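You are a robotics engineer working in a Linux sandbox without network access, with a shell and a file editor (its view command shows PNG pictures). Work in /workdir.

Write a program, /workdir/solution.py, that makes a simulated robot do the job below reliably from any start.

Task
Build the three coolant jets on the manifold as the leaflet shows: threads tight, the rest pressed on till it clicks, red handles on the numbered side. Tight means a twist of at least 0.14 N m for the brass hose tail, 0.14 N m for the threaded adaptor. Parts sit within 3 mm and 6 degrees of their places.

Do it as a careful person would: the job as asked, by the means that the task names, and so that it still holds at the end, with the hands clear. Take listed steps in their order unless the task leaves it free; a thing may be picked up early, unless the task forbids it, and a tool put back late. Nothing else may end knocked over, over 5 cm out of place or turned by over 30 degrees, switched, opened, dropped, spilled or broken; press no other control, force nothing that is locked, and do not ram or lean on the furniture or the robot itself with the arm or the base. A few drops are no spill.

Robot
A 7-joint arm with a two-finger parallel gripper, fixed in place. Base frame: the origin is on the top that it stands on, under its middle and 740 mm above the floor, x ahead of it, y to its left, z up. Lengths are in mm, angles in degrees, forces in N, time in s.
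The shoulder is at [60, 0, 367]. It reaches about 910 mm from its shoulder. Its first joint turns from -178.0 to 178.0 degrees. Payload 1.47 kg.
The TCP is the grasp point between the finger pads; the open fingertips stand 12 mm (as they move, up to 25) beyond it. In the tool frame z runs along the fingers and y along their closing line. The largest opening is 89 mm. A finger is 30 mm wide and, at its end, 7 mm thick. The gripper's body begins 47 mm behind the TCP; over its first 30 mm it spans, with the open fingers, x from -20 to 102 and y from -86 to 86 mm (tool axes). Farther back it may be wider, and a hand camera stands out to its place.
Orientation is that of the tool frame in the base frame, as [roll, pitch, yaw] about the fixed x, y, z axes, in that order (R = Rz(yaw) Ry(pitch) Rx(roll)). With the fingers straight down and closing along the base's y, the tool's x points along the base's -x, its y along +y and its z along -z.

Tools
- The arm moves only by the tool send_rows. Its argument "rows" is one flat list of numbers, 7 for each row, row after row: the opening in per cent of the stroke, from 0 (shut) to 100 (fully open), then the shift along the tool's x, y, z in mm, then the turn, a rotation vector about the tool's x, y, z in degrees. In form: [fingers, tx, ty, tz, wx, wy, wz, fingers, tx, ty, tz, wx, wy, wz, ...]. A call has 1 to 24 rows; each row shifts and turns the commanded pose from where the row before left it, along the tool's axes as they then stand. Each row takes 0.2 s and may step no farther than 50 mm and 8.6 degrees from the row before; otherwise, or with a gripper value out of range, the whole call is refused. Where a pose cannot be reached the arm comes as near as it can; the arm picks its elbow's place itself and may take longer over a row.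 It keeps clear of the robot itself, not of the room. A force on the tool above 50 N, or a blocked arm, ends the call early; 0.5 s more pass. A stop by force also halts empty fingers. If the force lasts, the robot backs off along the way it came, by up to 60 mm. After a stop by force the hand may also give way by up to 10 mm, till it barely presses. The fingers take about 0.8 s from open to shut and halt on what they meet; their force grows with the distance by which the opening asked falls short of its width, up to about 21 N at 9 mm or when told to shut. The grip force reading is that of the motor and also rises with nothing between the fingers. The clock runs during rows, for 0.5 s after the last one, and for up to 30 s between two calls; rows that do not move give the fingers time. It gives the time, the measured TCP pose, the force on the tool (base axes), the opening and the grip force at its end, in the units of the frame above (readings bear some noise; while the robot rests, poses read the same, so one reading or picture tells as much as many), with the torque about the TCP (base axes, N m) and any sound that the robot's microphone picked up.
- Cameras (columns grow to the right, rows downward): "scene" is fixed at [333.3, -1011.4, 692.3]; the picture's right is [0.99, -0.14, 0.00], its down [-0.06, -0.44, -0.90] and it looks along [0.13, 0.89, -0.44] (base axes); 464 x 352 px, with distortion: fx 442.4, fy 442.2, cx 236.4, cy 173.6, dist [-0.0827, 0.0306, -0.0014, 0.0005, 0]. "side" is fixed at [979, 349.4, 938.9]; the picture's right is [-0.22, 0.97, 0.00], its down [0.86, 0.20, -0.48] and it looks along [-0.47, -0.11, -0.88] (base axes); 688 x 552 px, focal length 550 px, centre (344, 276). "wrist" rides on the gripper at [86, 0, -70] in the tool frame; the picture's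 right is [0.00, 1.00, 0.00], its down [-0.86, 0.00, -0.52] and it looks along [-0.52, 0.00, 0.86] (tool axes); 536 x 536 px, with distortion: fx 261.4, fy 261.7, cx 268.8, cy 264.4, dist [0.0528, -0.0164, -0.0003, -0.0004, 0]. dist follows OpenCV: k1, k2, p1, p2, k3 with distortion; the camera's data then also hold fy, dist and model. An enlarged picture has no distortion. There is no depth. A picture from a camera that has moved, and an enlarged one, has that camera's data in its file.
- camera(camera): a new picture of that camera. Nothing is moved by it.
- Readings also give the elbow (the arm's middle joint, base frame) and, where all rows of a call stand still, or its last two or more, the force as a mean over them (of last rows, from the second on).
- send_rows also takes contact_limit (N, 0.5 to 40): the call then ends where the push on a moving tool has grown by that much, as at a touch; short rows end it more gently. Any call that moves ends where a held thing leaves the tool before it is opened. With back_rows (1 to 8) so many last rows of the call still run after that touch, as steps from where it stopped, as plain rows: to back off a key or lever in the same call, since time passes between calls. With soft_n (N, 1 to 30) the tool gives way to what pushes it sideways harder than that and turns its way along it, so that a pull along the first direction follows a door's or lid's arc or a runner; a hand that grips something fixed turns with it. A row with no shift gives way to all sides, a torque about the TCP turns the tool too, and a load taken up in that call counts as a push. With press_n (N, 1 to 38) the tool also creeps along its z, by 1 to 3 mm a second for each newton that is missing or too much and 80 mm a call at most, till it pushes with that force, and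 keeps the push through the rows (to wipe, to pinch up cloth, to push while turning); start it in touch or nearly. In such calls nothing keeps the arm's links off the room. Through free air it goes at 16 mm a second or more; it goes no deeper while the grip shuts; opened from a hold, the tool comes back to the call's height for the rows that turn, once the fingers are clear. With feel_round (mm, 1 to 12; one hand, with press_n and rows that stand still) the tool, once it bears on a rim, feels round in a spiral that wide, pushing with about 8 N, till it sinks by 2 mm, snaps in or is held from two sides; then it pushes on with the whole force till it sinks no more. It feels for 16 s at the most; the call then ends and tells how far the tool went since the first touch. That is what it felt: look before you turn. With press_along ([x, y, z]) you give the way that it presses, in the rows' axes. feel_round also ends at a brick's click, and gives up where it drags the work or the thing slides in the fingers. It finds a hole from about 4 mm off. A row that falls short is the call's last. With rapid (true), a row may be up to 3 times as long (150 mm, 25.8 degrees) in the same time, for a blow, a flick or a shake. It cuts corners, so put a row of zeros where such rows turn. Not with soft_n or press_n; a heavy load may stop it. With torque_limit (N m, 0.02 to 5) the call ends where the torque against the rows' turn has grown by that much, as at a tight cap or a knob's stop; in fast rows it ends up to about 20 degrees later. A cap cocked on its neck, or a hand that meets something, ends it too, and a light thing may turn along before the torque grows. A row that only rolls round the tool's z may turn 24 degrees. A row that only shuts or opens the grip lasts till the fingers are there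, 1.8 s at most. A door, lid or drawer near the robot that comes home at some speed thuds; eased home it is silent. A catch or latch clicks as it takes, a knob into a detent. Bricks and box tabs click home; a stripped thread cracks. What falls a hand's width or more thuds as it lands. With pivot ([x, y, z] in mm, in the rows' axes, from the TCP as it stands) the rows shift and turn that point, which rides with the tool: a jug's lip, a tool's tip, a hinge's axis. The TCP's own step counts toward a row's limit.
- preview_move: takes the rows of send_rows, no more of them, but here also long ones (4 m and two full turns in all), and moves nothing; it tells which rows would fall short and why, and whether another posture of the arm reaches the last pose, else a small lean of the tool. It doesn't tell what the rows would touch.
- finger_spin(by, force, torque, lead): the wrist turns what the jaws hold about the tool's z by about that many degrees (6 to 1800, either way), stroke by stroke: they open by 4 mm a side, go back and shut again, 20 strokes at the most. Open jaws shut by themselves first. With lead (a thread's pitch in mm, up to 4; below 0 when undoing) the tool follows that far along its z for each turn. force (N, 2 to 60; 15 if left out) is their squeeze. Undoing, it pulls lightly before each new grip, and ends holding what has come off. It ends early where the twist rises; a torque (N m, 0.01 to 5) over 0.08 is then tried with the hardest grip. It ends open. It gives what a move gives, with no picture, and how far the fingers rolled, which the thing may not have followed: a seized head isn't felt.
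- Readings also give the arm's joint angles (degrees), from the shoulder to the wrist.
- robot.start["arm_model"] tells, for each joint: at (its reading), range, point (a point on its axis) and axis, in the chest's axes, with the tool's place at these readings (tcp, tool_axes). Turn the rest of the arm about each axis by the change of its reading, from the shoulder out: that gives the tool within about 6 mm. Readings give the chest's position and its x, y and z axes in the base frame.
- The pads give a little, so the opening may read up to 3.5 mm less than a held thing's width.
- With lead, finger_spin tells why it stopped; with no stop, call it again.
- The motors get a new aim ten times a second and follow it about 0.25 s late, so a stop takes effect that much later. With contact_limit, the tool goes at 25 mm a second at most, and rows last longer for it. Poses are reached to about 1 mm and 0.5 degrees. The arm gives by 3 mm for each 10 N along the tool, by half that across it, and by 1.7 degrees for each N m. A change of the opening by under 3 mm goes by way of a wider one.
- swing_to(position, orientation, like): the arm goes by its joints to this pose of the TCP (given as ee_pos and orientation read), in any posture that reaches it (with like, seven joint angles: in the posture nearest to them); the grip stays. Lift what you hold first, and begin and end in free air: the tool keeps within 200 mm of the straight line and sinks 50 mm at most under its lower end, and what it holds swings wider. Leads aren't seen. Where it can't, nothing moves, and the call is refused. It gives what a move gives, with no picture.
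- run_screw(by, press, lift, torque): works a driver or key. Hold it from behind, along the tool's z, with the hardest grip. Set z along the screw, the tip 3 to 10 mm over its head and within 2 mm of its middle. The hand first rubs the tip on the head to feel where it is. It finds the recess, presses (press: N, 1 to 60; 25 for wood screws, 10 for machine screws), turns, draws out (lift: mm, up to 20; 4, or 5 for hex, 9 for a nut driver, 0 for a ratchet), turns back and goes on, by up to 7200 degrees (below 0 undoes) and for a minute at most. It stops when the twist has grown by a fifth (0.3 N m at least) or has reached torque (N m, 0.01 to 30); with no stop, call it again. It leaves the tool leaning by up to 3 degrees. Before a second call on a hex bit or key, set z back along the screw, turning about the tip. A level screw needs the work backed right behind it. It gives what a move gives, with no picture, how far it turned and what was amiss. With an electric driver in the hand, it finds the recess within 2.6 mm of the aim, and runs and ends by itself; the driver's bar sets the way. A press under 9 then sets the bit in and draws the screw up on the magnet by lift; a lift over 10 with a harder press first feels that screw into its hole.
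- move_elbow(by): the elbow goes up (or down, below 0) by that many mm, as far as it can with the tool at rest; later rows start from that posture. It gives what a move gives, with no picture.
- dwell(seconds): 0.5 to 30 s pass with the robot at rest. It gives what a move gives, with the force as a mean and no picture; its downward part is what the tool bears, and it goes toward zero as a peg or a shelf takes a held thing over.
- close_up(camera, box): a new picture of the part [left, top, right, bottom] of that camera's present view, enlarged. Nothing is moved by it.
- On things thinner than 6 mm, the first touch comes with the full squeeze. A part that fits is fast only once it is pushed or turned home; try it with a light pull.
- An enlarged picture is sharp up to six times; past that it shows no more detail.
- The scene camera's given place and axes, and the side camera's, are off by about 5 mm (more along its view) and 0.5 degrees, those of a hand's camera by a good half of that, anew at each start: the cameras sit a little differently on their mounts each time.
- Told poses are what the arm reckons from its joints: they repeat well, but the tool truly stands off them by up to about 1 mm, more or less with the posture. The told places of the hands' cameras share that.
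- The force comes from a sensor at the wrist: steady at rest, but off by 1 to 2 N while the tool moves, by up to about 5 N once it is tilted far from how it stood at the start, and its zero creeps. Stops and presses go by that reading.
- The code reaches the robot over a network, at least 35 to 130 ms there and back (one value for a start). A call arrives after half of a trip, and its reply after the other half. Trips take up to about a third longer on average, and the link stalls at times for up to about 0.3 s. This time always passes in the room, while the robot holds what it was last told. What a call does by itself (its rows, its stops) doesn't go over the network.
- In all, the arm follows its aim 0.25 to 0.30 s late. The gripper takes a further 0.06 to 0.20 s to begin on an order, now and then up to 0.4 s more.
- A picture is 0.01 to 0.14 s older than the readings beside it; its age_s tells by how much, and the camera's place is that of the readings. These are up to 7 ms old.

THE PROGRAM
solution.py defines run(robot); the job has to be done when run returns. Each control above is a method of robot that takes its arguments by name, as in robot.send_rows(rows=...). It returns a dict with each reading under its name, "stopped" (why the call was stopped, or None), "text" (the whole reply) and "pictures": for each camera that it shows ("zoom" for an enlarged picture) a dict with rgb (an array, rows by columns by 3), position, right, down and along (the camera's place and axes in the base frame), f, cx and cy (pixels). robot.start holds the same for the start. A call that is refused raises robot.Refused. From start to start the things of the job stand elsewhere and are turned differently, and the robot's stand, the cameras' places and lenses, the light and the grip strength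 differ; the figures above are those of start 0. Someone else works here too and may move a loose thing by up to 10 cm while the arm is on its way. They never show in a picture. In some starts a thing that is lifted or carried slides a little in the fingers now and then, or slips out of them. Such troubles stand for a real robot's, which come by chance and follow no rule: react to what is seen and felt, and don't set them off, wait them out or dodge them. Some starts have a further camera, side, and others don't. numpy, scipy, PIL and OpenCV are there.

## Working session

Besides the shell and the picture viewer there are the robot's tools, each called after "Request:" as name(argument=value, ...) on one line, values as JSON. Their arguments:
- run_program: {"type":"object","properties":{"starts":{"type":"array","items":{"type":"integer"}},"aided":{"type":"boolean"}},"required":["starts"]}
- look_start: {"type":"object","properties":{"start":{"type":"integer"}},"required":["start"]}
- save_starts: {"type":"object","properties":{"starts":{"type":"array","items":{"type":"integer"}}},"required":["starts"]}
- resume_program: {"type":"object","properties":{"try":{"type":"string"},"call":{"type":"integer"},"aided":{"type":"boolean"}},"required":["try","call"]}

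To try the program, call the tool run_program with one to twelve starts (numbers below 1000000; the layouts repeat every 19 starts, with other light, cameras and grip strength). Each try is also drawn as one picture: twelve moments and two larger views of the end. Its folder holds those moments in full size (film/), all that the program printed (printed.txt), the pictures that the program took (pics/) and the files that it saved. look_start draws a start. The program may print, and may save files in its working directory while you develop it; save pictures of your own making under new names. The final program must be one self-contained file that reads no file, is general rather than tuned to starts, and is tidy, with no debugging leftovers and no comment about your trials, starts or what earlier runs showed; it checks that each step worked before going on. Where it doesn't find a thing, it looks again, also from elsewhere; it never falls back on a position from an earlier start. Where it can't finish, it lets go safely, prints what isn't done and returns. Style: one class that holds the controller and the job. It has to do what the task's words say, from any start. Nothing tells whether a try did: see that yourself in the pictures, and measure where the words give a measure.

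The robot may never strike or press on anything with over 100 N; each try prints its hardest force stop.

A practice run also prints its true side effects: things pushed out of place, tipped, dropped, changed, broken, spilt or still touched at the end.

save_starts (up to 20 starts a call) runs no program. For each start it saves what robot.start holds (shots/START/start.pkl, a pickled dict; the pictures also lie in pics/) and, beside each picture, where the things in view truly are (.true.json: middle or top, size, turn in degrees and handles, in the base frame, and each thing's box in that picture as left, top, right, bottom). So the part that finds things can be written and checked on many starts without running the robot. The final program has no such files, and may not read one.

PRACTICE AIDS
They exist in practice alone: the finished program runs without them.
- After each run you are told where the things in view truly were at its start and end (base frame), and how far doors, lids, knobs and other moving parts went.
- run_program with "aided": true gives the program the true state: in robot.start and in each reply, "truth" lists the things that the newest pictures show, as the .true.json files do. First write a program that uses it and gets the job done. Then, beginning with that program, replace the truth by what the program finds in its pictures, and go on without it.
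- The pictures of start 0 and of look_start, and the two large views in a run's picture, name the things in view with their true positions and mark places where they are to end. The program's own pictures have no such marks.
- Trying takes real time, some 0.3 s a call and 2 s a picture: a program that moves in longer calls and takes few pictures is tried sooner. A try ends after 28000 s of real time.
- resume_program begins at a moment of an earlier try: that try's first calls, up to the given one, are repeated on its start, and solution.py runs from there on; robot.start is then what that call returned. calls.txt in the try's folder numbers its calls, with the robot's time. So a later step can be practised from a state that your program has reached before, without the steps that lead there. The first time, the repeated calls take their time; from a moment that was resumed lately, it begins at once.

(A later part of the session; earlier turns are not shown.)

View /workdir/m1.png

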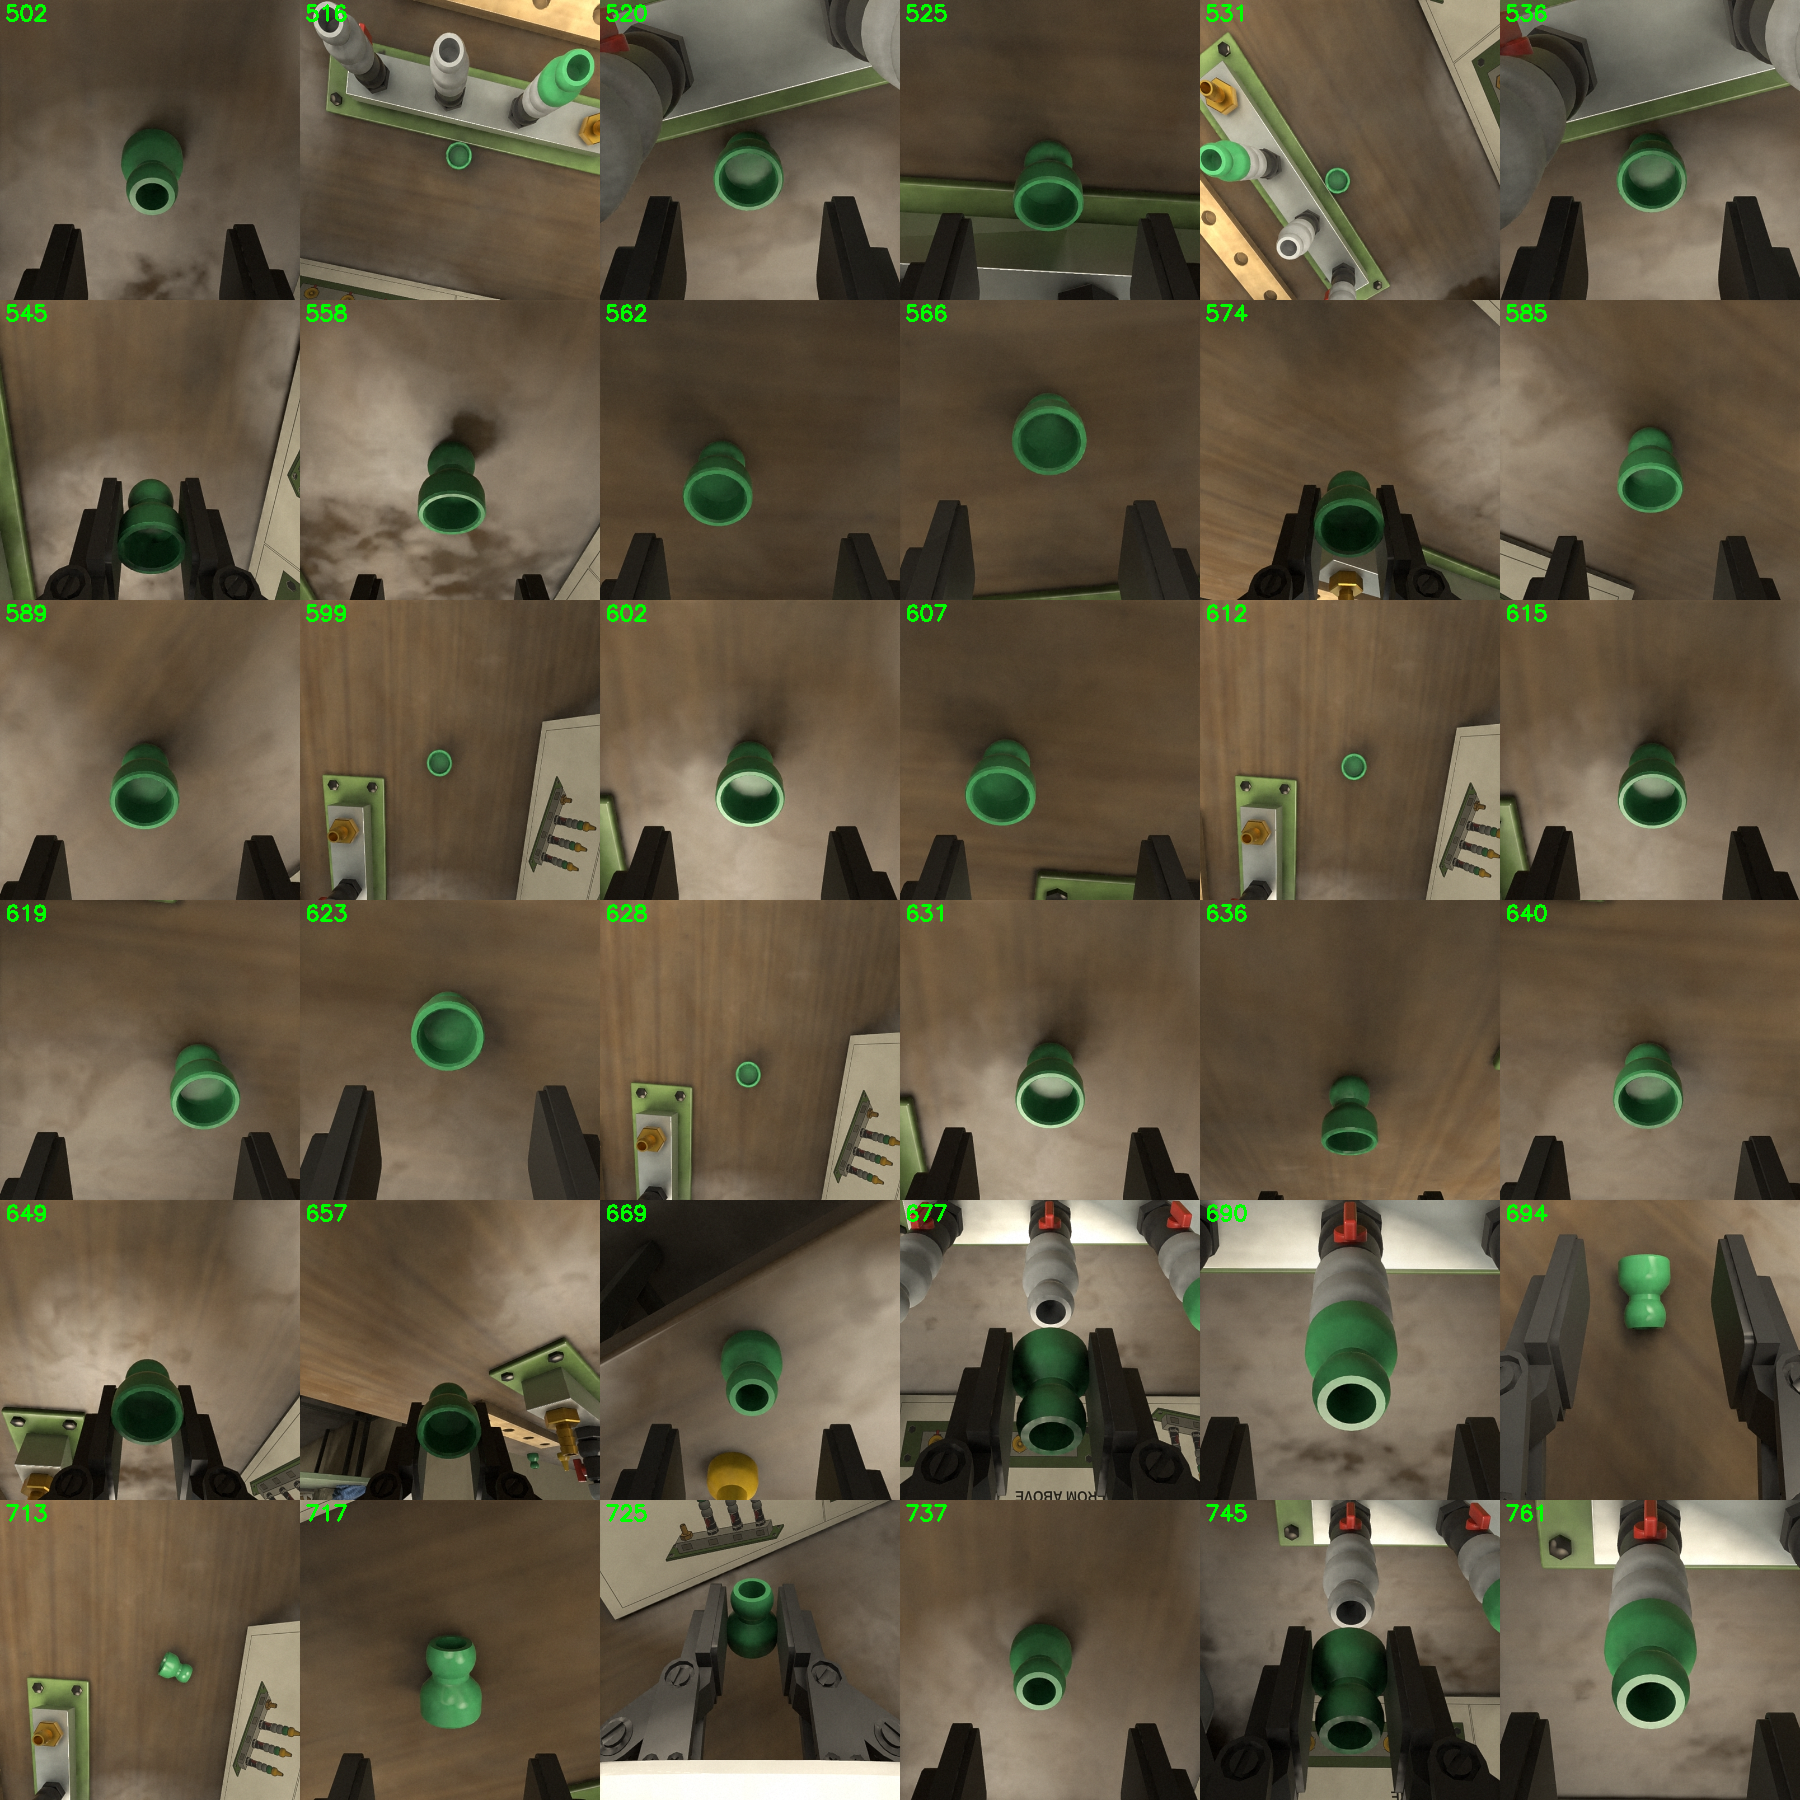

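```bash
cd /workdir/dev; cat /workdir/runs/048_start431/pics/566_zoom.json; echo; grep -n "standing(" src/*.py; grep -n "close_up\|dwell" /workdir/runs/048_start431/calls.txt | awk -F: '{print $2}' | awk '$1>455 && $1<520' | tr '\n' ';'; ls /workdir/shots | tr '\n' ' '; cat sol_t303.py
```

```text
{"position": [19.7, -439.0, 172.6], "right": [0.1136, 0.9936, -0.003], "down": [0.9171, -0.1037, 0.385], "along": [0.3822, -0.0464, -0.9229], "f": 771.3, "cx": 255.6, "cy": 258.9, "age_s": 0.104}
src/35_parts.py:24:def standing(thing):
src/35_parts.py:138:def fit_standing(view, form, foot, reach):
src/40_arm.py:176:        yaws = heading(axis) + np.array([] if standing(part) else [90, -90])
src/40_arm.py:177:    elif not standing(part):
src/65_map.py:20:        borne = part.foot[None] if standing(part) else points
src/65_map.py:73:                fit = fit_standing(view, part.form, part.foot, 6) if standing(part) else None
src/70_job.py:11:        handle = solids_of(part)[1:] if part.form is VALVE and standing(part) else []
src/70_job.py:14:            if grip.cost > dearest or standing(part) and abs(grip.tilt) > 54:
src/70_job.py:16:            gap = grip.width + 17 + 4 * threaded(part.form) + 10 * (part.form is VALVE and not standing(part))
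src/70_job.py:126:                           direct=grasp.grip.direct and standing(part))
src/70_job.py:213:        return room > 2 * ARM_ROOM and (grasp.grip.direct if standing(part) else not grasp.grip.lays)
src/70_job.py:226:                    if (standing(left) or not place[2]) and self.handy(left, strictly) and self.go(hover, pose):
src/70_job.py:380:                fit = fit_standing(view, part.form, seat + UP * rise, 3)
src/70_job.py:483:            if view and judge(view, fit_standing(view, top.form, top.foot, 4)) > 0.45:
457 867.0 s close_up;465 884.6 s dwell;470 891.9 s close_up;474 898.7 s close_up;479 912.6 s close_up;484 921.6 s close_up;489 941.2 s close_up;498 957.1 s close_up;510 974.9 s close_up;514 990.0 s close_up;518 996.6 s close_up;0 1 10 11 12 13 14 15 16 17 18 2 3 4 5 6 7 8 9 import sys
sys.path.insert(0,'/workdir/dev')
from wrap import *
def run(robot):
    st=pickle.load(open('/workdir/shots/18/start.pkl','rb'))
    r=robot.dwell(seconds=.5); pics=robot.camera(camera='wrist')
    class R:
        Refused=robot.Refused; start={**st,**r,'pictures':pics['pictures']}
        def __getattr__(_,k): return getattr(robot,k)
    s=Dev(R()); foot=np.array([420.5,208.5,0]); ax=turn(2,45)
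    s.manifold=Record(form=MANIFOLD,foot=foot,axes=ax); s.strip=Record(form=STRIP,foot=foot-ax[:,1]*98.8,axes=ax)
    s.leaflet=lf=Record(form=LEAFLET,foot=foot+ax@[10,200,0],axes=ax@turn(0,60))
    s.fixtures=solids_of(s.manifold)+solids_of(s.strip)+[solid(lf.foot+lf.axes@[0,150,-70],(215,156,72),lf.axes)]
    s.bounds=[solid(foot+ax@[0,600,0],(2000,200,2000),ax)]
    s.ports=[Record(place=foot+ax@[x,0,z],parts=[]) for x,z,_ in MANIFOLD.rings]
    for f,i in [(f,i) for f,ks in STEPS for i in ks][:12]:
        port=s.ports[i]; port.parts.append(Record(form=f,foot=s.seat(port,len(port.parts)),axes=ax))
    s.loose=[Record(form=NOZZLE,foot=np.array([x,y,0.]),axes=np.eye(3)) for x,y in ((555,521),(578,360),(637,274))]+[Record(form=GREEN,foot=np.array([500,466,0.]),axes=np.eye(3))]
    s.bench=s.footprint(); s.sounds=['snap','pop']
    s.set_gap(42); s.move(raised(s.pose,180),step=15)
    Dev.survey=lambda s: True; core.STEPS[:]=[(GREEN,[3])]
    s.run()
```

Request:
save_starts(starts=[431])

```text
shots/431: start.pkl, pics/000_scene.true.json, pics/000_wrist.true.json, pics/000_side.true.json
```

```bash
cd /workdir; cmp solution.py dev/pure_v3.py && echo same; wc -l solution.py dev/src/*.py; cat dev/build.sh; ls dev
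```

```text
same
  2003 solution.py
    98 dev/src/10_head.py
   122 dev/src/20_shapes.py
   184 dev/src/30_vision.py
   172 dev/src/35_parts.py
   235 dev/src/40_arm.py
   364 dev/src/50_control.py
   116 dev/src/60_survey.py
   133 dev/src/65_map.py
   576 dev/src/70_job.py
     3 dev/src/99_run.py
  4006 total
cd /workdir; cat dev/src/*.py > dev/core.py; python3 -m py_compile dev/core.py
__pycache__
build.sh
coarse.py
core.py
far.py
lib.py
log.txt
m1.png
man0.pkl
man0.py
mans.pkl
mc.py
mock.py
mont.py
ov.py
ov0.png
ov1.png
ov2.png
ov2.py
ov3.py
pm.py
pure_v1.py
pure_v2.py
pure_v3.py
pv.py
rect.py
slips.py
sol_dev.py
sol_inj.py
sol_inj2.py
sol_t303.py
src
sum.sh
t300.py
t_126.py
t_211.py
t_a.py
t_b.py
t_c.py
t_carry.py
t_crop.py
t_d.py
t_e.py
t_f.py
t_g.py
t_h.py
t_held.py
t_i.py
t_id.py
t_id10.py
t_id11.py
t_id12.py
t_id2.py
t_id3.py
t_id4.py
t_id5.py
t_id6.py
t_id7.py
t_id8.py
t_id9.py
t_j.py
t_k.py
t_l.py
t_m.py
t_n.py
t_o.py
t_outline.py
t_p.py
t_ped.py
t_ped2.py
t_q.py
t_r.py
t_s.py
t_sw.py
t_v.py
t_w.py
t_x.py
t_y.py
t_z.py
tl.py
wrap.py
xp.py
```

```bash
cd /workdir; cat dev/src/10_head.py dev/src/20_shapes.py dev/src/30_vision.py
```

```text
"""Builds three coolant jets on a manifold. Lengths are in mm, angles in degrees.

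A tool pose is (x, y, z, yaw, tilt): the closing line stays level, the hand camera looks toward
yaw, and a positive tilt raises the camera's side of the hand. A thing's pose is the place of its
foot and a rotation whose z runs from the foot to the top.
"""
import re
from itertools import chain, islice, product
from types import SimpleNamespace as Record

import cv2
import numpy as np
from scipy.optimize import least_squares
from scipy.spatial import ConvexHull
from scipy.spatial.transform import Rotation

UP = np.array([0.0, 0.0, 1.0])
FINGERS_DOWN = np.diag([-1.0, 1.0, -1.0])
STROKE = 89.0
FINGERTIP = 24.8
PORT_PITCH = 70.0
BLOCK_TOP = 36.0
PLATE_TOP = 6.0
STRIP_TOP = 12.0
ARM_RADIUS = 42.0
ARM_ROOM = 14.0
ELBOW_ROOM = 160.0
MOST_BEND = 174.0
LEAST_TILT, MOST_TILT = -42.0, 66.0
LYING_LEAN = 97.0
TRAVEL_FLOOR = 62.0
THREAD_FREE = 6.0
THREAD_DEPTH = 10.0
THREAD_LEAD = 1.33
THREAD_TURN = 1080.0
TIGHT = 0.21
SPIN_STROKE = 120.0
SNAP_DEPTH = 11.5
CLEARANCE = 22.0
JOINT = 6.2


class Setback(Exception):
    """A step did not go as planned and has to be taken again."""


# Geometry

def turn(axis, angle):
    """Rotation matrices about a coordinate axis (0, 1 or 2) for one angle or an array of them."""
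    angle = np.radians(angle)
    i, j = (axis + 1) % 3, (axis + 2) % 3
    matrix = np.zeros(np.shape(angle) + (3, 3))
    matrix[..., axis, axis] = 1
    matrix[..., i, i] = matrix[..., j, j] = np.cos(angle)
    matrix[..., j, i] = np.sin(angle)
    matrix[..., i, j] = -np.sin(angle)
    return matrix


def rotvec(vector):
    return Rotation.from_rotvec(vector, degrees=True).as_matrix()


def wrap(angle, period=360.0):
    return (angle + period / 2) % period - period / 2


def heading(vector):
    return np.degrees(np.arctan2(vector[..., 1], vector[..., 0]))


def level(angle):
    """The level unit vector with this heading."""
    return turn(2, angle)[..., 0]


def length(vector):
    return np.linalg.norm(vector, axis=-1)


def unit(vector):
    return vector / np.maximum(length(vector), 1e-9)[..., None]


def tool_axes(pose):
    pose = np.asarray(pose, float)
    return turn(2, pose[..., 3]) @ FINGERS_DOWN @ turn(1, pose[..., 4])


def raised(pose, by):
    return pose + np.array([0, 0, by, 0, 0])


def unwound(pose, near):
    """The pose with its yaw counted from that of another."""
    return np.r_[pose[:3], near[3] + wrap(pose[3] - near[3]), pose[4]]


# Shapes: a turned profile of (z, radius), prisms of (corners, z from, z to), rings of (x, z, radius)

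def ball(centre):
    return [(centre + z, np.sqrt(9.75 ** 2 - z * z)) for z in (-6.5, -4.6, -2.4, 0, 2, 3.8, 5.3)]


def socket(z):
    return [(z, 12.2), (z + 1.5, 12.75), (z + 9, 12.75), (z + 13, 11.3), (z + 17.7, 7.3)]


def oblong(half_x, half_y, y=0.0):
    return np.array([[half_x, y - half_y], [half_x, y + half_y], [-half_x, y + half_y], [-half_x, y - half_y]])


def shape(profile=(), prisms=(), rings=(), **facts):
    profile = np.array(profile, float).reshape(-1, 2)
    return Record(profile=profile, prisms=prisms, rings=rings, **facts)


def part_shape(name, colour, profile, bore, prisms=(), **facts):
    height, rim = profile[-1]
    return shape(profile, prisms, [(0, height, rim), (0, height, bore)], name=name, colour=colour,
                 height=height, **facts)


HEXAGON = level(30.0 + 60 * np.arange(6))[:, :2] * 12.5 / np.cos(np.pi / 6)
THREAD = [(0, 7.3), (1, 7.8), (10, 7.8)]
BARBS = [(21, 5.6), (25.9, 5.6), (26, 6.6), (33, 5.6), (33.1, 6.6), (40, 5.6), (40.1, 6.6), (46.6, 5.6)]

# A part's grip is the height of the fingertips over its foot, its lean one from which it rights itself.
TAIL = part_shape("brass hose tail", "brass", THREAD + BARBS, 4.3, [(HEXAGON, 10, 21)],
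                  symmetry=60, grip=12, lean=8)
ADAPTOR = part_shape("threaded adaptor", "black", THREAD + [(21, 7.3)] + ball(31.2), 6, [(HEXAGON, 10, 21)],
                     symmetry=60, grip=12, lean=8)
VALVE = part_shape("coolant valve", "black and red",
                   socket(0)[:-1] + [(14, 11.4), (32.5, 11.4), (34.5, 9.8), (34.6, 7.3)] + ball(45.2), 6,
                   [(oblong(2.5, 3.6, -16.9), 14.5, 35.5)], symmetry=360, grip=16, lean=12)
GREY = part_shape("long grey hose piece", "grey", socket(0) + [(20.4, 8.5)] + socket(20.5) + ball(47.2), 6,
                  symmetry=0, grip=19, lean=12)
GREEN = part_shape("short green hose piece", "green", socket(0) + ball(26.7), 6, symmetry=0, grip=2, lean=24)
NOZZLE = part_shape("yellow nozzle", "yellow", socket(0) + [(38, 4.2)], 2.9, symmetry=0, grip=2, lean=30)
STEPS = [(TAIL, [0])] + [(form, [1, 2, 3]) for form in (ADAPTOR, VALVE, GREY, GREEN, NOZZLE)]

MANIFOLD = shape(prisms=[(oblong(159.5, 34.2), 0, PLATE_TOP), (oblong(129.5, 18.7), PLATE_TOP, BLOCK_TOP)],
                 rings=[(PORT_PITCH * (i - 1.5), BLOCK_TOP, 9.0) for i in range(4)])
PORT = shape(rings=[(0, 0, 9.0)])
STRIP = shape(prisms=[(oblong(112.5, 20), 0, STRIP_TOP)],
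              rings=[(57.5 * (i - 1.5), STRIP_TOP, 8.7) for i in range(4)])
LEAFLET = shape(prisms=[(oblong(210.5, 151, 151), -0.3, 0)], lean=60.0)


def threaded(form):
    return form.symmetry == 60


def inside(form, points):
    """Which points, in the shape's own frame, lie within it."""
    z = points[..., 2]
    hit = np.zeros(z.shape, bool)
    if len(form.profile):
        radius = np.interp(z, *form.profile.T, left=0, right=0)
        hit |= length(points[..., :2]) < radius - 0.15
    for corners, low, high in form.prisms:
        sides = unit(np.roll(corners, -1, 0) - corners)
        normals = np.c_[sides[:, 1], -sides[:, 0]]
        within = (points[..., :2] @ normals.T < (corners * normals).sum(1) - 0.15).all(-1)
        hit |= within & (z > low + 0.15) & (z < high - 0.15)
    return hit


def outline(form, eye, spacing):
    """Points and tangents of the edges that show from eye, all in the shape's own frame."""
    points, tangents = [], []

    def circle(x, z, radius):
        way = level(np.linspace(0, 360, max(16, int(2 * np.pi * radius / min(spacing, 2))), endpoint=False))
        return way * radius + [x, 0, z], np.cross(UP, way) * 2 * np.pi * radius / len(way), way

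    def line(a, b):
        count = max(1, int(round(length(b - a) / spacing)))
        points.append(a + np.outer((np.arange(count) + 0.5) / count, b - a))
        tangents.append(np.tile((b - a) / count, (count, 1)))

    for x, z, radius in form.rings:
        if eye[2] > z:
            rim, along, _ = circle(x, z, radius)
            points.append(rim)
            tangents.append(along)
    if len(form.profile):
        steps = np.diff(np.vstack([[0, 0], form.profile, [form.height, 0]]), axis=0)
        for i, (z, radius) in enumerate(form.profile):
            (dz0, dr0), (dz1, dr1) = steps[i], steps[i + 1]
            faint = np.hypot(dz0, dr0) < 1.05
            if dr0 * dz1 > dr1 * dz0 and not faint and not (dz1 == 0 and eye[2] > z):
                rim, along, way = circle(0, z, radius)
                below = ((way * dz0 - UP * dr0) * (eye - rim)).sum(1) > 0
                above = ((way * dz1 - UP * dr1) * (eye - rim)).sum(1) > 0
                keep = (below != above) | (below & above & (i == 0))
                points.append(rim[keep])
                tangents.append(along[keep])
            if dz1 > 0.5:
                cosine = (radius - dr1 / dz1 * (z - eye[2])) / max(length(eye[:2]), 1e-6)
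                for side in (1, -1) if abs(cosine) < 1 else ():
                    way = level(heading(eye) + side * np.degrees(np.arccos(cosine)))
                    line(way * radius + UP * z, way * (radius + dr1) + UP * (z + dz1))
    for corners, low, high in form.prisms:
        corners = np.c_[corners, np.zeros(len(corners))]
        following = np.roll(corners, -1, 0)
        facing = (np.cross(following - corners, UP) * (eye - corners)).sum(1) > 0
        for i, (a, b) in enumerate(zip(corners, following)):
            if facing[i] or eye[2] > high:
                line(a + UP * high, b + UP * high)
            if facing[i] or eye[2] < low:
                line(a + UP * low, b + UP * low)
            if facing[i] != facing[i - 1]:
                line(a + UP * low, a + UP * high)
    points, tangents = np.vstack(points), np.vstack(tangents)
    rays = points[:, None] + unit(eye - points)[:, None] * np.arange(0.8, 50, 1.5)[:, None]
    shown = ~inside(form, rays).any(1)
    return points[shown], tangents[shown]


# Pictures

def make_view(picture):
    axes = np.array([picture["right"], picture["down"], picture["along"]], float).T
    return Record(rgb=np.asarray(picture["rgb"]), eye=np.array(picture["position"], float), axes=axes,
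                  focal=np.array([picture["f"], picture.get("fy", picture["f"])], float),
                  centre=np.array([picture["cx"], picture["cy"]], float), dist=picture.get("dist"),
                  free=None, cache={})


def project(view, points):
    local = (points - view.eye) @ view.axes
    flat = local[..., :2] / np.maximum(local[..., 2:], 1e-3)
    if view.dist is not None:
        k1, k2, p1, p2 = view.dist[:4]
        x, y = np.moveaxis(np.clip(flat, -1.8, 1.8), -1, 0)
        r2 = x * x + y * y
        gain = 1 + k1 * r2 + k2 * r2 * r2
        flat = np.stack([x * gain + 2 * p1 * x * y + p2 * (r2 + 2 * x * x),
                         y * gain + 2 * p2 * x * y + p1 * (r2 + 2 * y * y)], -1)
    return np.clip(flat * view.focal + view.centre, -2e4, 2e4)


def on_plane(view, pixels, z):
    """Where these pixels of an undistorted view meet the level plane at height z."""
    flat = (np.asarray(pixels, float) - view.centre) / view.focal
    rays = np.concatenate([flat, np.ones_like(flat[..., :1])], -1) @ view.axes.T
    return view.eye + rays * ((z - view.eye[2]) / np.minimum(rays[..., 2:], -0.02))


def scale_at(view, point):
    """Pixels per mm."""
    return view.focal[0] / max((point - view.eye) @ view.axes[:, 2], 1.0)


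def sample(image, pixels):
    grid = pixels.astype(np.float32).reshape(len(pixels), -1, 2)
    values = cv2.remap(image, grid[..., 0], grid[..., 1], cv2.INTER_LINEAR)
    return values.reshape(pixels.shape[:-1] + image.shape[2:])


def in_sight(view, pixels):
    free = np.ones(view.rgb.shape[:2], np.float32) if view.free is None else view.free
    return sample(free, pixels) > 0.99


def tone(rgb):
    return np.log(rgb.astype(np.float32) + 12)


def greenness(rgb):
    tones = tone(rgb)
    return tones[..., 1] - 0.7 * tones[..., 0] - 0.3 * tones[..., 2]


def gradients(view, blur):
    """Colour gradients, and a field of doubled edge directions that saturates above the grain."""
    blur = float(np.clip(round(blur * 2) / 2, 0.7, 4))
    if blur not in view.cache:
        smooth = cv2.GaussianBlur(tone(view.rgb), (0, 0), blur)
        gx, gy = cv2.Sobel(smooth, -1, 1, 0), cv2.Sobel(smooth, -1, 0, 1)
        xx, yy, xy = (gx * gx).sum(2), (gy * gy).sum(2), (gx * gy).sum(2)
        floor = 8 * np.median(xx + yy) + 0.004 / blur ** 2
        field = np.dstack([xx - yy, 2 * xy]) / (xx + yy + floor)[..., None]
        if view.free is not None:
            field *= view.free[..., None]
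        view.cache[blur] = Record(gx=gx, gy=gy, floor=floor, field=field.astype(np.float32))
    return view.cache[blur]


def contour(view, form, foot, axes, spacing=1.2):
    """A shape's edges in a view: own points, pixels, normals, and weights that add up to 1."""
    points, tangents = outline(form, (view.eye - foot) @ axes, spacing)
    pixels = project(view, points @ axes.T + foot)
    along = project(view, (points + 0.1 * tangents) @ axes.T + foot) - pixels
    normals = unit(along)[:, ::-1] * [1, -1]
    return Record(points=points, pixels=pixels, normals=normals, weights=length(along) / length(along).sum(),
                  doubled=np.c_[normals[:, 0] ** 2 - normals[:, 1] ** 2, 2 * normals.prod(1)])


def match(view, edges, blur, reach):
    """The shift in pixels at which a contour lies best on the picture's edges, and its score."""
    field = gradients(view, blur).field
    step = max(1.0, blur * 0.8)
    offsets = np.arange(-int(reach / step), int(reach / step) + 1) * step
    shifts = np.stack(np.meshgrid(offsets, offsets), -1).reshape(-1, 2)
    shifts = shifts[length(shifts) <= reach + 1e-6]
    values = sample(field, shifts[:, None] + edges.pixels)
    scores = values.reshape(len(shifts), -1) @ (edges.doubled * edges.weights[:, None]).ravel().astype(np.float32)
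    return shifts[scores.argmax()], float(scores.max())


def agreement(view, edges, blur):
    """How well the unhidden part of a contour lies on edges (at most 1)."""
    weights = edges.weights * in_sight(view, edges.pixels)
    values = (sample(gradients(view, blur).field, edges.pixels) * edges.doubled).sum(1)
    return float(values @ weights / max(weights.sum(), 0.6))


def nearest_edges(view, edges, blur, reach):
    """For each contour point the picture's edge next to it, and a weight for how clear that is."""
    grads = gradients(view, blur)
    offsets = np.linspace(-reach, reach, 25)
    pixels = edges.pixels[:, None] + offsets[:, None] * edges.normals[:, None]
    across = length(sample(grads.gx, pixels) * edges.normals[:, None, :1]
                    + sample(grads.gy, pixels) * edges.normals[:, None, 1:])
    peaks = (across[:, 1:-1] >= across[:, :-2]) & (across[:, 1:-1] > across[:, 2:])
    merit = peaks * np.sqrt(across[:, 1:-1]) * np.exp(-(offsets[1:-1] / reach) ** 2 * 1.5)
    best, rows = merit.argmax(1) + 1, np.arange(len(pixels))
    before, top, after = (across[rows, best + k] for k in (-1, 0, 1))
    fine = np.clip(0.5 * (after - before) / np.maximum(2 * top - before - after, 1e-6), -0.5, 0.5)
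    found = pixels[rows, best] + (fine * (offsets[1] - offsets[0]))[:, None] * edges.normals
    clear = np.clip((sample(grads.field, found) * edges.doubled).sum(1), 0, 1)
    return found, clear * edges.weights * peaks.any(1) * in_sight(view, found)


def refine(view, form, foot, axes, shifts, turns, spacing=1.2, reaches=(2.0, 1.2, 0.7, 0.5)):
    """Draws a pose onto the picture's edges, free to shift along and turn about the given directions."""
    pivot = UP * getattr(form, "height", 0) / 2
    scale = scale_at(view, foot + axes @ pivot)
    blur = 0.2 * scale
    shifts, turns = np.reshape(shifts, (-1, 3)), np.reshape(turns, (-1, 3))
    for reach in reaches:
        edges = contour(view, form, foot, axes, spacing)
        reach = max(reach * scale, 1.5 + reach)
        found, weights = nearest_edges(view, edges, blur, reach)
        middle = foot + axes @ pivot
        arms = (edges.points - pivot) @ axes.T
        moves = [np.tile(way, (len(arms), 1)) for way in shifts] + [np.cross(way, arms) / 12 for way in turns]
        slopes = np.stack([((project(view, middle + arms + 0.1 * move) - edges.pixels) * edges.normals).sum(1)
                           for move in moves], 1) * 10
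        errors = ((found - edges.pixels) * edges.normals).sum(1)
        change = np.zeros(len(moves))
        for width in (0.6, 0.4, 0.25, 0.25):
            robust = weights / (1 + ((errors - slopes @ change) / (width * reach)) ** 2)
            normal = slopes.T @ (slopes * robust[:, None]) + np.eye(len(moves)) * 1e-4 * scale ** 2
            change = np.linalg.solve(normal, slopes.T @ (robust * errors))
        axes = rotvec(np.degrees(change[len(shifts):] @ turns / 12)) @ axes
        foot = middle + change[:len(shifts)] @ shifts - axes @ pivot
    score = agreement(view, contour(view, form, foot, axes, spacing), blur)
    return Record(form=form, foot=foot, axes=axes, score=score)


def seek(view, form, poses, reach, spacing=1.5, grain=0.5, keep=1):
    """Slides each pose over the level plane to where it matches best; gives the best few."""
    results = []
    for foot, axes in poses:
        middle = foot + axes[:, 2] * getattr(form, "height", 0) / 2
        scale = scale_at(view, middle)
        shift, score = match(view, contour(view, form, foot, axes, spacing), grain * scale, reach * scale)
        moved = on_plane(view, project(view, middle) + shift, middle[2]) - middle
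        results.append(Record(form=form, foot=foot + moved, axes=axes, score=score))
    return sorted(results, key=lambda fit: -fit.score)[:keep]


def green_bars(view, shoulder):
    """Places within reach where a view shows a green bar like the manifold's plate: (score, middle, yaw)."""
    cell = 4.0
    steps = np.arange(-210, 210) * cell
    grid = np.dstack([*np.meshgrid(steps + shoulder[0], steps + shoulder[1]), np.full((420, 420), PLATE_TOP)])
    pixels = project(view, grid)
    seen = in_sight(view, pixels) & (unit(grid - view.eye) @ view.axes[:, 2] > 0.5)
    if seen.sum() < 100:
        return []
    green = sample(greenness(view.rgb), pixels)
    green = np.clip(cv2.GaussianBlur((green - np.median(green[seen])) * seen, (0, 0), 1), 0, 0.25)
    window = np.dstack(np.meshgrid(np.arange(-50, 51), np.arange(-50, 51))) * cell
    yaws = np.arange(0, 180, 5.0)
    scores = []
    for yaw in yaws:
        along, across = np.moveaxis(window @ turn(2, yaw)[:2, :2], -1, 0)
        masks = [(abs(along - at) < 52) & (abs(across) < 32) for at in (-104, 0, 104)]
        masks.append((abs(along) < 195) & (abs(across) < 80) & ((abs(across) > 48) | (abs(along) > 170)))
        *thirds, around = [cv2.filter2D(green, -1, (mask / mask.sum()).astype(np.float32)) for mask in masks]
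        scores.append((np.min(thirds, 0) + np.mean(thirds, 0)) / 2 - around)
    best = np.max(scores, 0) * (abs(length(grid[..., :2] - shoulder[:2]) - 460) < 260)
    bars = []
    for _ in range(2):
        i, j = np.unravel_index(best.argmax(), best.shape)
        bars.append((float(best[i, j]), grid[i, j] * [1, 1, 0], yaws[np.argmax([s[i, j] for s in scores])]))
        best[length(grid - grid[i, j]) < 160] = 0
    return bars
```

```bash
cd /workdir; cat dev/src/35_parts.py dev/src/60_survey.py
```

```text
# Parts in pictures

def surface(form):
    """Points round a shape, in its own frame: one convex group for each stretch of it."""
    rims = [level(np.arange(0, 360, 22.5)) * radius + UP * z for z, radius in form.profile]
    groups = [np.vstack(pair) for pair in zip(rims, rims[1:])]
    return groups + [np.vstack([np.c_[corners, np.full(len(corners), z)] for z in ends])
                     for corners, *ends in form.prisms]


def points_of(thing):
    return np.vstack(surface(thing.form)) @ thing.axes.T + thing.foot


def middle_of(thing):
    return thing.foot + thing.axes[:, 2] * thing.form.height / 2


def lean_of(thing):
    return np.degrees(np.arccos(np.clip(thing.axes[2, 2], -1, 1)))


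def standing(thing):
    return lean_of(thing) < 18


def core_of(thing):
    return thing.foot + np.outer(np.linspace(0.2, 0.8, 5) * thing.form.height, thing.axes[:, 2])


def apart(part, others):
    """Whether a part has a place of its own beside others."""
    return all(length(middle_of(part) - middle_of(other)) > 20
               and length(core_of(part)[:, None] - core_of(other)).min() > 12 for other in others)


def covered(view, groups):
    """The pixels that convex groups of points cover."""
    mask = np.zeros(view.rgb.shape[:2], np.uint8)
    for points in groups:
        points = points[(points - view.eye) @ view.axes[:, 2] > 15]
        if len(points) > 2:
            cv2.fillConvexPoly(mask, cv2.convexHull(project(view, points).round().astype(np.int32)), 1)
    return mask


def silhouette(view, thing):
    return covered(view, [points @ thing.axes.T + thing.foot for points in surface(thing.form)])


def overlooks(view, places):
    """Which places lie ahead of a camera, and steeply enough under it to tell how a part sits there."""
    rays = unit(places - view.eye)
    return (rays @ view.axes[:, 2] > 0) & (rays[..., 2] < -0.29)


def wholly_shown(view, thing):
    return overlooks(view, middle_of(thing)) and in_sight(view, project(view, points_of(thing))).mean() > 0.85


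def widened(mask, pixels):
    size = 2 * max(1, int(round(abs(pixels)))) + 1
    kernel = cv2.getStructuringElement(cv2.MORPH_ELLIPSE, (size, size))
    return (cv2.dilate if pixels > 0 else cv2.erode)(mask, kernel)


def yellowness(rgb):
    tones = tone(rgb)
    return tones[..., :2].mean(-1) - tones[..., 2]


def redness(rgb):
    tones = tone(rgb)
    return tones[..., 0] - 1.5 * tones[..., 1] + 0.5 * tones[..., 2]


def judge(view, thing):
    """A fit's score, weighed by how well the picture's colours at its place suit the thing."""
    scale = scale_at(view, thing.foot)
    mask = silhouette(view, thing)
    body = view.rgb[widened(mask, -scale) * view.free > 0]
    around = view.rgb[(widened(mask, 12 * scale) - widened(mask, 3 * scale)) * view.free > 0]
    if len(body) < 20 or len(around) < 20:
        return 0.0
    yellow, yellower, yellowest = np.percentile(yellowness(body), [50, 75, 90])
    green, red = np.median(greenness(body)), (redness(body) > 0.5).mean()
    light = np.percentile(tone(body).mean(1), [50, 75]).mean() - np.median(tone(around).mean(1))
    plain = yellow < 0.4 and yellowest < 0.9 and abs(green) < 0.17
    black = plain * np.interp(light, [-0.15, 0.15, 0.45], [1, 0.75, 0])
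    suits = {"brass": (yellower > 0.6) * np.interp(green, [0.11, 0.17], [1, 0.8]),
             "yellow": (yellow > 0.6) * np.interp(green, [0.08, 0.14], [0.8, 1]),
             "green": green > 0.22 and yellow < 0.5,
             "grey": plain * np.interp(light, [-0.9, -0.5, 0.1], [0, 0.78, 1]),
             "black": black, "black and red": black * np.interp(red, [0, 0.02], [0.93, 1.2])}
    return thing.score * float(suits[thing.form.colour])


def busy_spots(view, scale, hidden):
    """Pixels round which edges run in all directions, as they do on a small part, the busiest first."""
    busy = 0
    for size in (scale, 1.6 * scale):
        field = gradients(view, 0.6 * size).field * (1 - hidden)[..., None]
        busy = np.maximum(busy, cv2.GaussianBlur(length(field), (0, 0), 6 * size)
                          - length(cv2.GaussianBlur(field, (0, 0), 6 * size)))
    peaks = (busy == cv2.dilate(busy, np.ones((int(10 * scale) * 2 + 1,) * 2))) & (busy > 0.2)
    return np.argwhere(peaks)[np.argsort(-busy[peaks])][:, ::-1].astype(float)


def likely_shapes(view, pixel, scale):
    """The shapes whose colour shows round a pixel."""
    mask = cv2.circle(np.zeros(view.rgb.shape[:2], np.uint8), pixel.astype(int).tolist(), int(13 * scale), 1, -1)
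    patch = view.rgb[mask > 0]
    yellow = yellowness(patch) > 0.75
    green = (greenness(patch) > 0.27) & ~yellow
    shapes = [TAIL, NOZZLE] * bool(yellow.mean() > 0.08) + [GREEN] * bool(green.mean() > 0.15)
    return shapes + [ADAPTOR, VALVE, GREY] * bool((yellow | green).mean() < 0.4)


def turn_handle(view, valve):
    """Turns a valve about its axis till its handle covers the red in the picture; tells how well it does."""
    red = np.clip((redness(view.rgb) - 0.35) * 4, 0, 1) * view.free
    *body, handle = surface(VALVE)
    hull = covered(view, [points @ valve.axes.T + valve.foot for points in body])
    reach = covered(view, [np.vstack([handle @ (valve.axes @ turn(2, by)).T for by in range(0, 360, 30)]) + valve.foot])
    red = red * widened(reach, 2)
    options = []
    for by in range(0, 360, 8):
        axes = valve.axes @ turn(2, by)
        mask = covered(view, [handle @ axes.T + valve.foot]) * view.free
        if (view.eye - middle_of(valve)) @ axes[:, 1] > 0:
            mask = mask * (1 - hull)
        options.append(((red * mask).sum() / (np.maximum(red, mask).sum() + 10), axes))
    overlap, valve.axes = max(options, key=lambda option: option[0])
    return overlap


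def fit_standing(view, form, foot, reach):
    """The best fit of a part that stands upright near a place."""
    yaws = range(0, 60, 15) if threaded(form) else [0]
    fit = seek(view, form, [(foot, turn(2, yaw)) for yaw in yaws], reach, grain=0.7)[0]
    fit = refine(view, form, fit.foot, fit.axes, np.eye(3)[:2], [UP] * threaded(form), reaches=(2, 1))
    if form is VALVE:
        turn_handle(view, fit)
    return refine(view, form, fit.foot, fit.axes, np.eye(3)[:2], [UP] * bool(form.symmetry), reaches=(1.2, 0.7, 0.5))


def fit_lying(view, form, middle, reach):
    """The best fit of a part that lies on its side near a place of the surface under it, or is propped up there."""
    def resting(fit):
        lowest = (np.vstack(surface(form)[:len(form.profile)]) @ fit.axes[2]).min() + fit.foot[2]
        at = middle_of(fit)
        fit.foot = fit.foot + on_plane(view, project(view, at), at[2] - lowest + middle[2]) - at
        return fit

    def lying(at, yaw, lean, roll):
        axes = turn(2, yaw) @ turn(1, lean) @ turn(2, roll)
        return resting(Record(form=form, foot=at - axes[:, 2] * form.height / 2, axes=axes)).foot, axes

    poses = [lying(middle + UP * 12, yaw, LYING_LEAN, 30) for yaw in range(0, 360, 15)]
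    fits = []
    for rough in seek(view, form, poses, reach, spacing=2, grain=0.9, keep=3):
        poses = [lying(middle_of(rough), heading(rough.axes[:, 2]) + by, lean, roll) for by in (-6, 6)
                 for lean in (LYING_LEAN, 78, 60, 115) for roll in (30, 0)[:1 + threaded(form)]]
        fit = seek(view, form, poses, 6, spacing=2, grain=0.7)[0]
        for reaches in ((2.5, 1.5), (1.2, 0.8), (0.7, 0.5)):
            turns = [UP, unit(np.cross(UP, fit.axes[:, 2]))] + [fit.axes[:, 2]] * bool(form.symmetry)
            fit = resting(refine(view, form, fit.foot, fit.axes, np.eye(3)[:2], turns, reaches=reaches))
            if form is VALVE and reaches[0] > 2:
                turn_handle(view, fit)
        fits.append(fit)
    return max(fits, key=lambda fit: fit.score)
    # Finding the manifold and the fixed things

    def find_manifold(self):
        bars = [bar for picture in self.robot.start["pictures"].values()
                for bar in green_bars(make_view(picture), self.shoulder)]
        bars.sort(key=lambda bar: -bar[0])
        self.take_posture(np.clip(self.bearing(bars[0][1]), -75, 75) if bars else 0.0)
        for sideways in (0, 60, -60, 120, -120, None):
            for _, middle, yaw in bars[:4]:
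                view = self.look(middle, 230, 480)
                if view is None:
                    continue
                poses = [(middle, turn(2, yaw + by)) for by in np.arange(-15, 15.1, 1.5)]
                fit = seek(view, MANIFOLD, poses, 90, spacing=6, grain=1.8)[0]
                fit = refine(view, MANIFOLD, fit.foot, fit.axes, np.eye(3), [UP], 4, (6, 4, 2.5, 1.5))
                if fit.score > 0.45:
                    return fit, view
            if sideways is not None:
                self.move(np.r_[self.pose[:3], self.bearing(self.tcp) + 180 + sideways, 10])
                bars = green_bars(self.snap(self.tcp * [1, 1, 0], 2000), self.shoulder)
        return None, None

    def calibrate(self, fit, views):
        """Fits the manifold's place and the error of the camera's mount to several views together."""
        def manifold(values):
            return np.r_[values[:2], 0], turn(2, values[2])

        def errors(values):
            foot, axes = manifold(values)
            parts = [((project(self.aim(view, values[3:]), edges.points @ axes.T + foot) - found)
                      * edges.normals).sum(1) * np.sqrt(weights * len(weights)) / scale_at(view, foot)
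                     for view, (edges, found, weights) in zip(views, observed)]
            return np.concatenate(parts + [values[3:] * [0.1, 0.1, 0.1, 2, 2, 2]])

        values = np.r_[fit.foot[:2], heading(fit.axes[:, 0]), self.mount_error]
        foot, axes = manifold(values)
        fits = []
        for view in views:
            rough = seek(view, MANIFOLD, [(foot, axes)], 14, spacing=4, grain=1.2)[0]
            fits.append(refine(view, MANIFOLD, rough.foot, axes, np.eye(3), [UP], 4, (4, 3, 2, 1.2)))
        for reach in (1.5, 1.2, 1.0):
            observed = []
            for view, each in zip(views, fits):
                edges = contour(view, MANIFOLD, each.foot, each.axes, 4)
                observed.append((edges, *nearest_edges(view, edges, 1.0, 1.5 + reach * scale_at(view, foot))))
            values = least_squares(errors, values, loss="soft_l1", f_scale=0.4).x
            errors(values)
            foot, axes = manifold(values)
            fits = [Record(form=MANIFOLD, foot=foot, axes=axes)] * len(views)
        self.mount_error = values[3:]
        return fits[0]

    @staticmethod
    def lettering(view, manifold, side):
        """How strongly the block's long face on this side (1 or -1) shows dark signs under the ports."""
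        along, z = np.meshgrid(np.arange(-14, 14, 0.5), np.arange(13, 31, 0.5))
        contrasts = []
        for x, _, _ in MANIFOLD.rings:
            face = np.dstack([along + x, np.full(z.shape, side * 18.7), z])
            pixels = project(view, face @ manifold.axes.T + manifold.foot)
            if in_sight(view, pixels).all():
                patch = cv2.GaussianBlur(sample(tone(view.rgb).mean(2), pixels), (0, 0), 1)
                contrasts.append(np.median(patch) - np.percentile(patch, 3))
        return np.median(contrasts) if contrasts else 0.0

    def find_leaflet(self):
        """Finds the leaflet, and bars the room behind it and beyond the work for the hand and the arm."""
        foot, axes = self.manifold.foot, self.manifold.axes
        poses = [(foot + axes[:, 1] * 190, axes @ turn(2, by) @ turn(0, LEAFLET.lean)) for by in range(-24, 25, 2)]
        for sideways in (0, 25, -25):
            yaws = heading(axes[:, 1]) + sideways + np.array([0, 20, -20, 40, -40])
            view = self.look(foot + axes @ [0, 230, 80], 330, 480, yaws, (0, 10, -15), 28)
            if view is None:
                continue
            fit = seek(view, LEAFLET, poses, 130, spacing=8, grain=2.5)[0]
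            fit = refine(view, LEAFLET, fit.foot, fit.axes, np.eye(3)[:2], [UP], 6, (12, 8, 5, 3))
            if fit.score > 0.4:
                self.leaflet = fit
                self.fixtures.append(solid(fit.foot + fit.axes @ [0, 150, -70], (215, 156, 72), fit.axes))
                depth = (fit.foot - foot) @ axes[:, 1] + 200
                break
        else:
            depth = 150
        along = (self.shoulder - foot) @ axes[:, 0]
        self.bounds = [solid(foot + axes @ [0, depth + 200, 0], (2000, 200, 2000), axes)]
        self.bounds += [solid(foot + axes[:, 0] * side * (max(590, side * along + 250) + 200), (200, 2000, 2000), axes)
                        for side in (1, -1)]

    def find_fixtures(self):
        """Finds the manifold, its numbered side, and the strip and the leaflet beside it."""
        fit, first = self.find_manifold()
        if fit is None:
            return False
        close = {}
        for side, end in ((1, 1), (1, -1), (-1, -1), (-1, 1)):
            yaws = heading(fit.axes[:, 0]) + side * 90 + np.array([0, 20, -20, 40, -40, 60, -60])
            middle = fit.foot * [1, 1, 0] + fit.axes[:, 0] * end * 85 + UP * 25
            close[side, end] = self.look(middle, 90, 200, yaws, (0, -10, 10, 25), 29)
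        close = {place: view for place, view in close.items() if view}
        if len(close) < 2:
            return False
        manifold = self.calibrate(fit, [first, *close.values()])
        if sum(side * (self.lettering(view, manifold, -side) - 0.2) for (side, _), view in close.items()) < 0:
            manifold.axes = manifold.axes @ turn(2, 180)
        self.manifold = manifold
        self.fixtures = solids_of(manifold)
        poses = [(manifold.foot - manifold.axes[:, 1] * 100, manifold.axes @ turn(2, by)) for by in range(-12, 13, 2)]
        strip = seek(first, STRIP, poses, 60, spacing=5, grain=1.8)[0]
        strip = refine(first, STRIP, strip.foot, strip.axes, np.eye(3)[:2], [UP], 4, (5, 3, 2, 1.5))
        if strip.score > 0.4:
            self.strip = strip
            self.fixtures += solids_of(strip)
        self.ports = [Record(place=manifold.foot + manifold.axes @ [x, 0, z], parts=[]) for x, z, _ in MANIFOLD.rings]
        self.find_leaflet()
        return True
```

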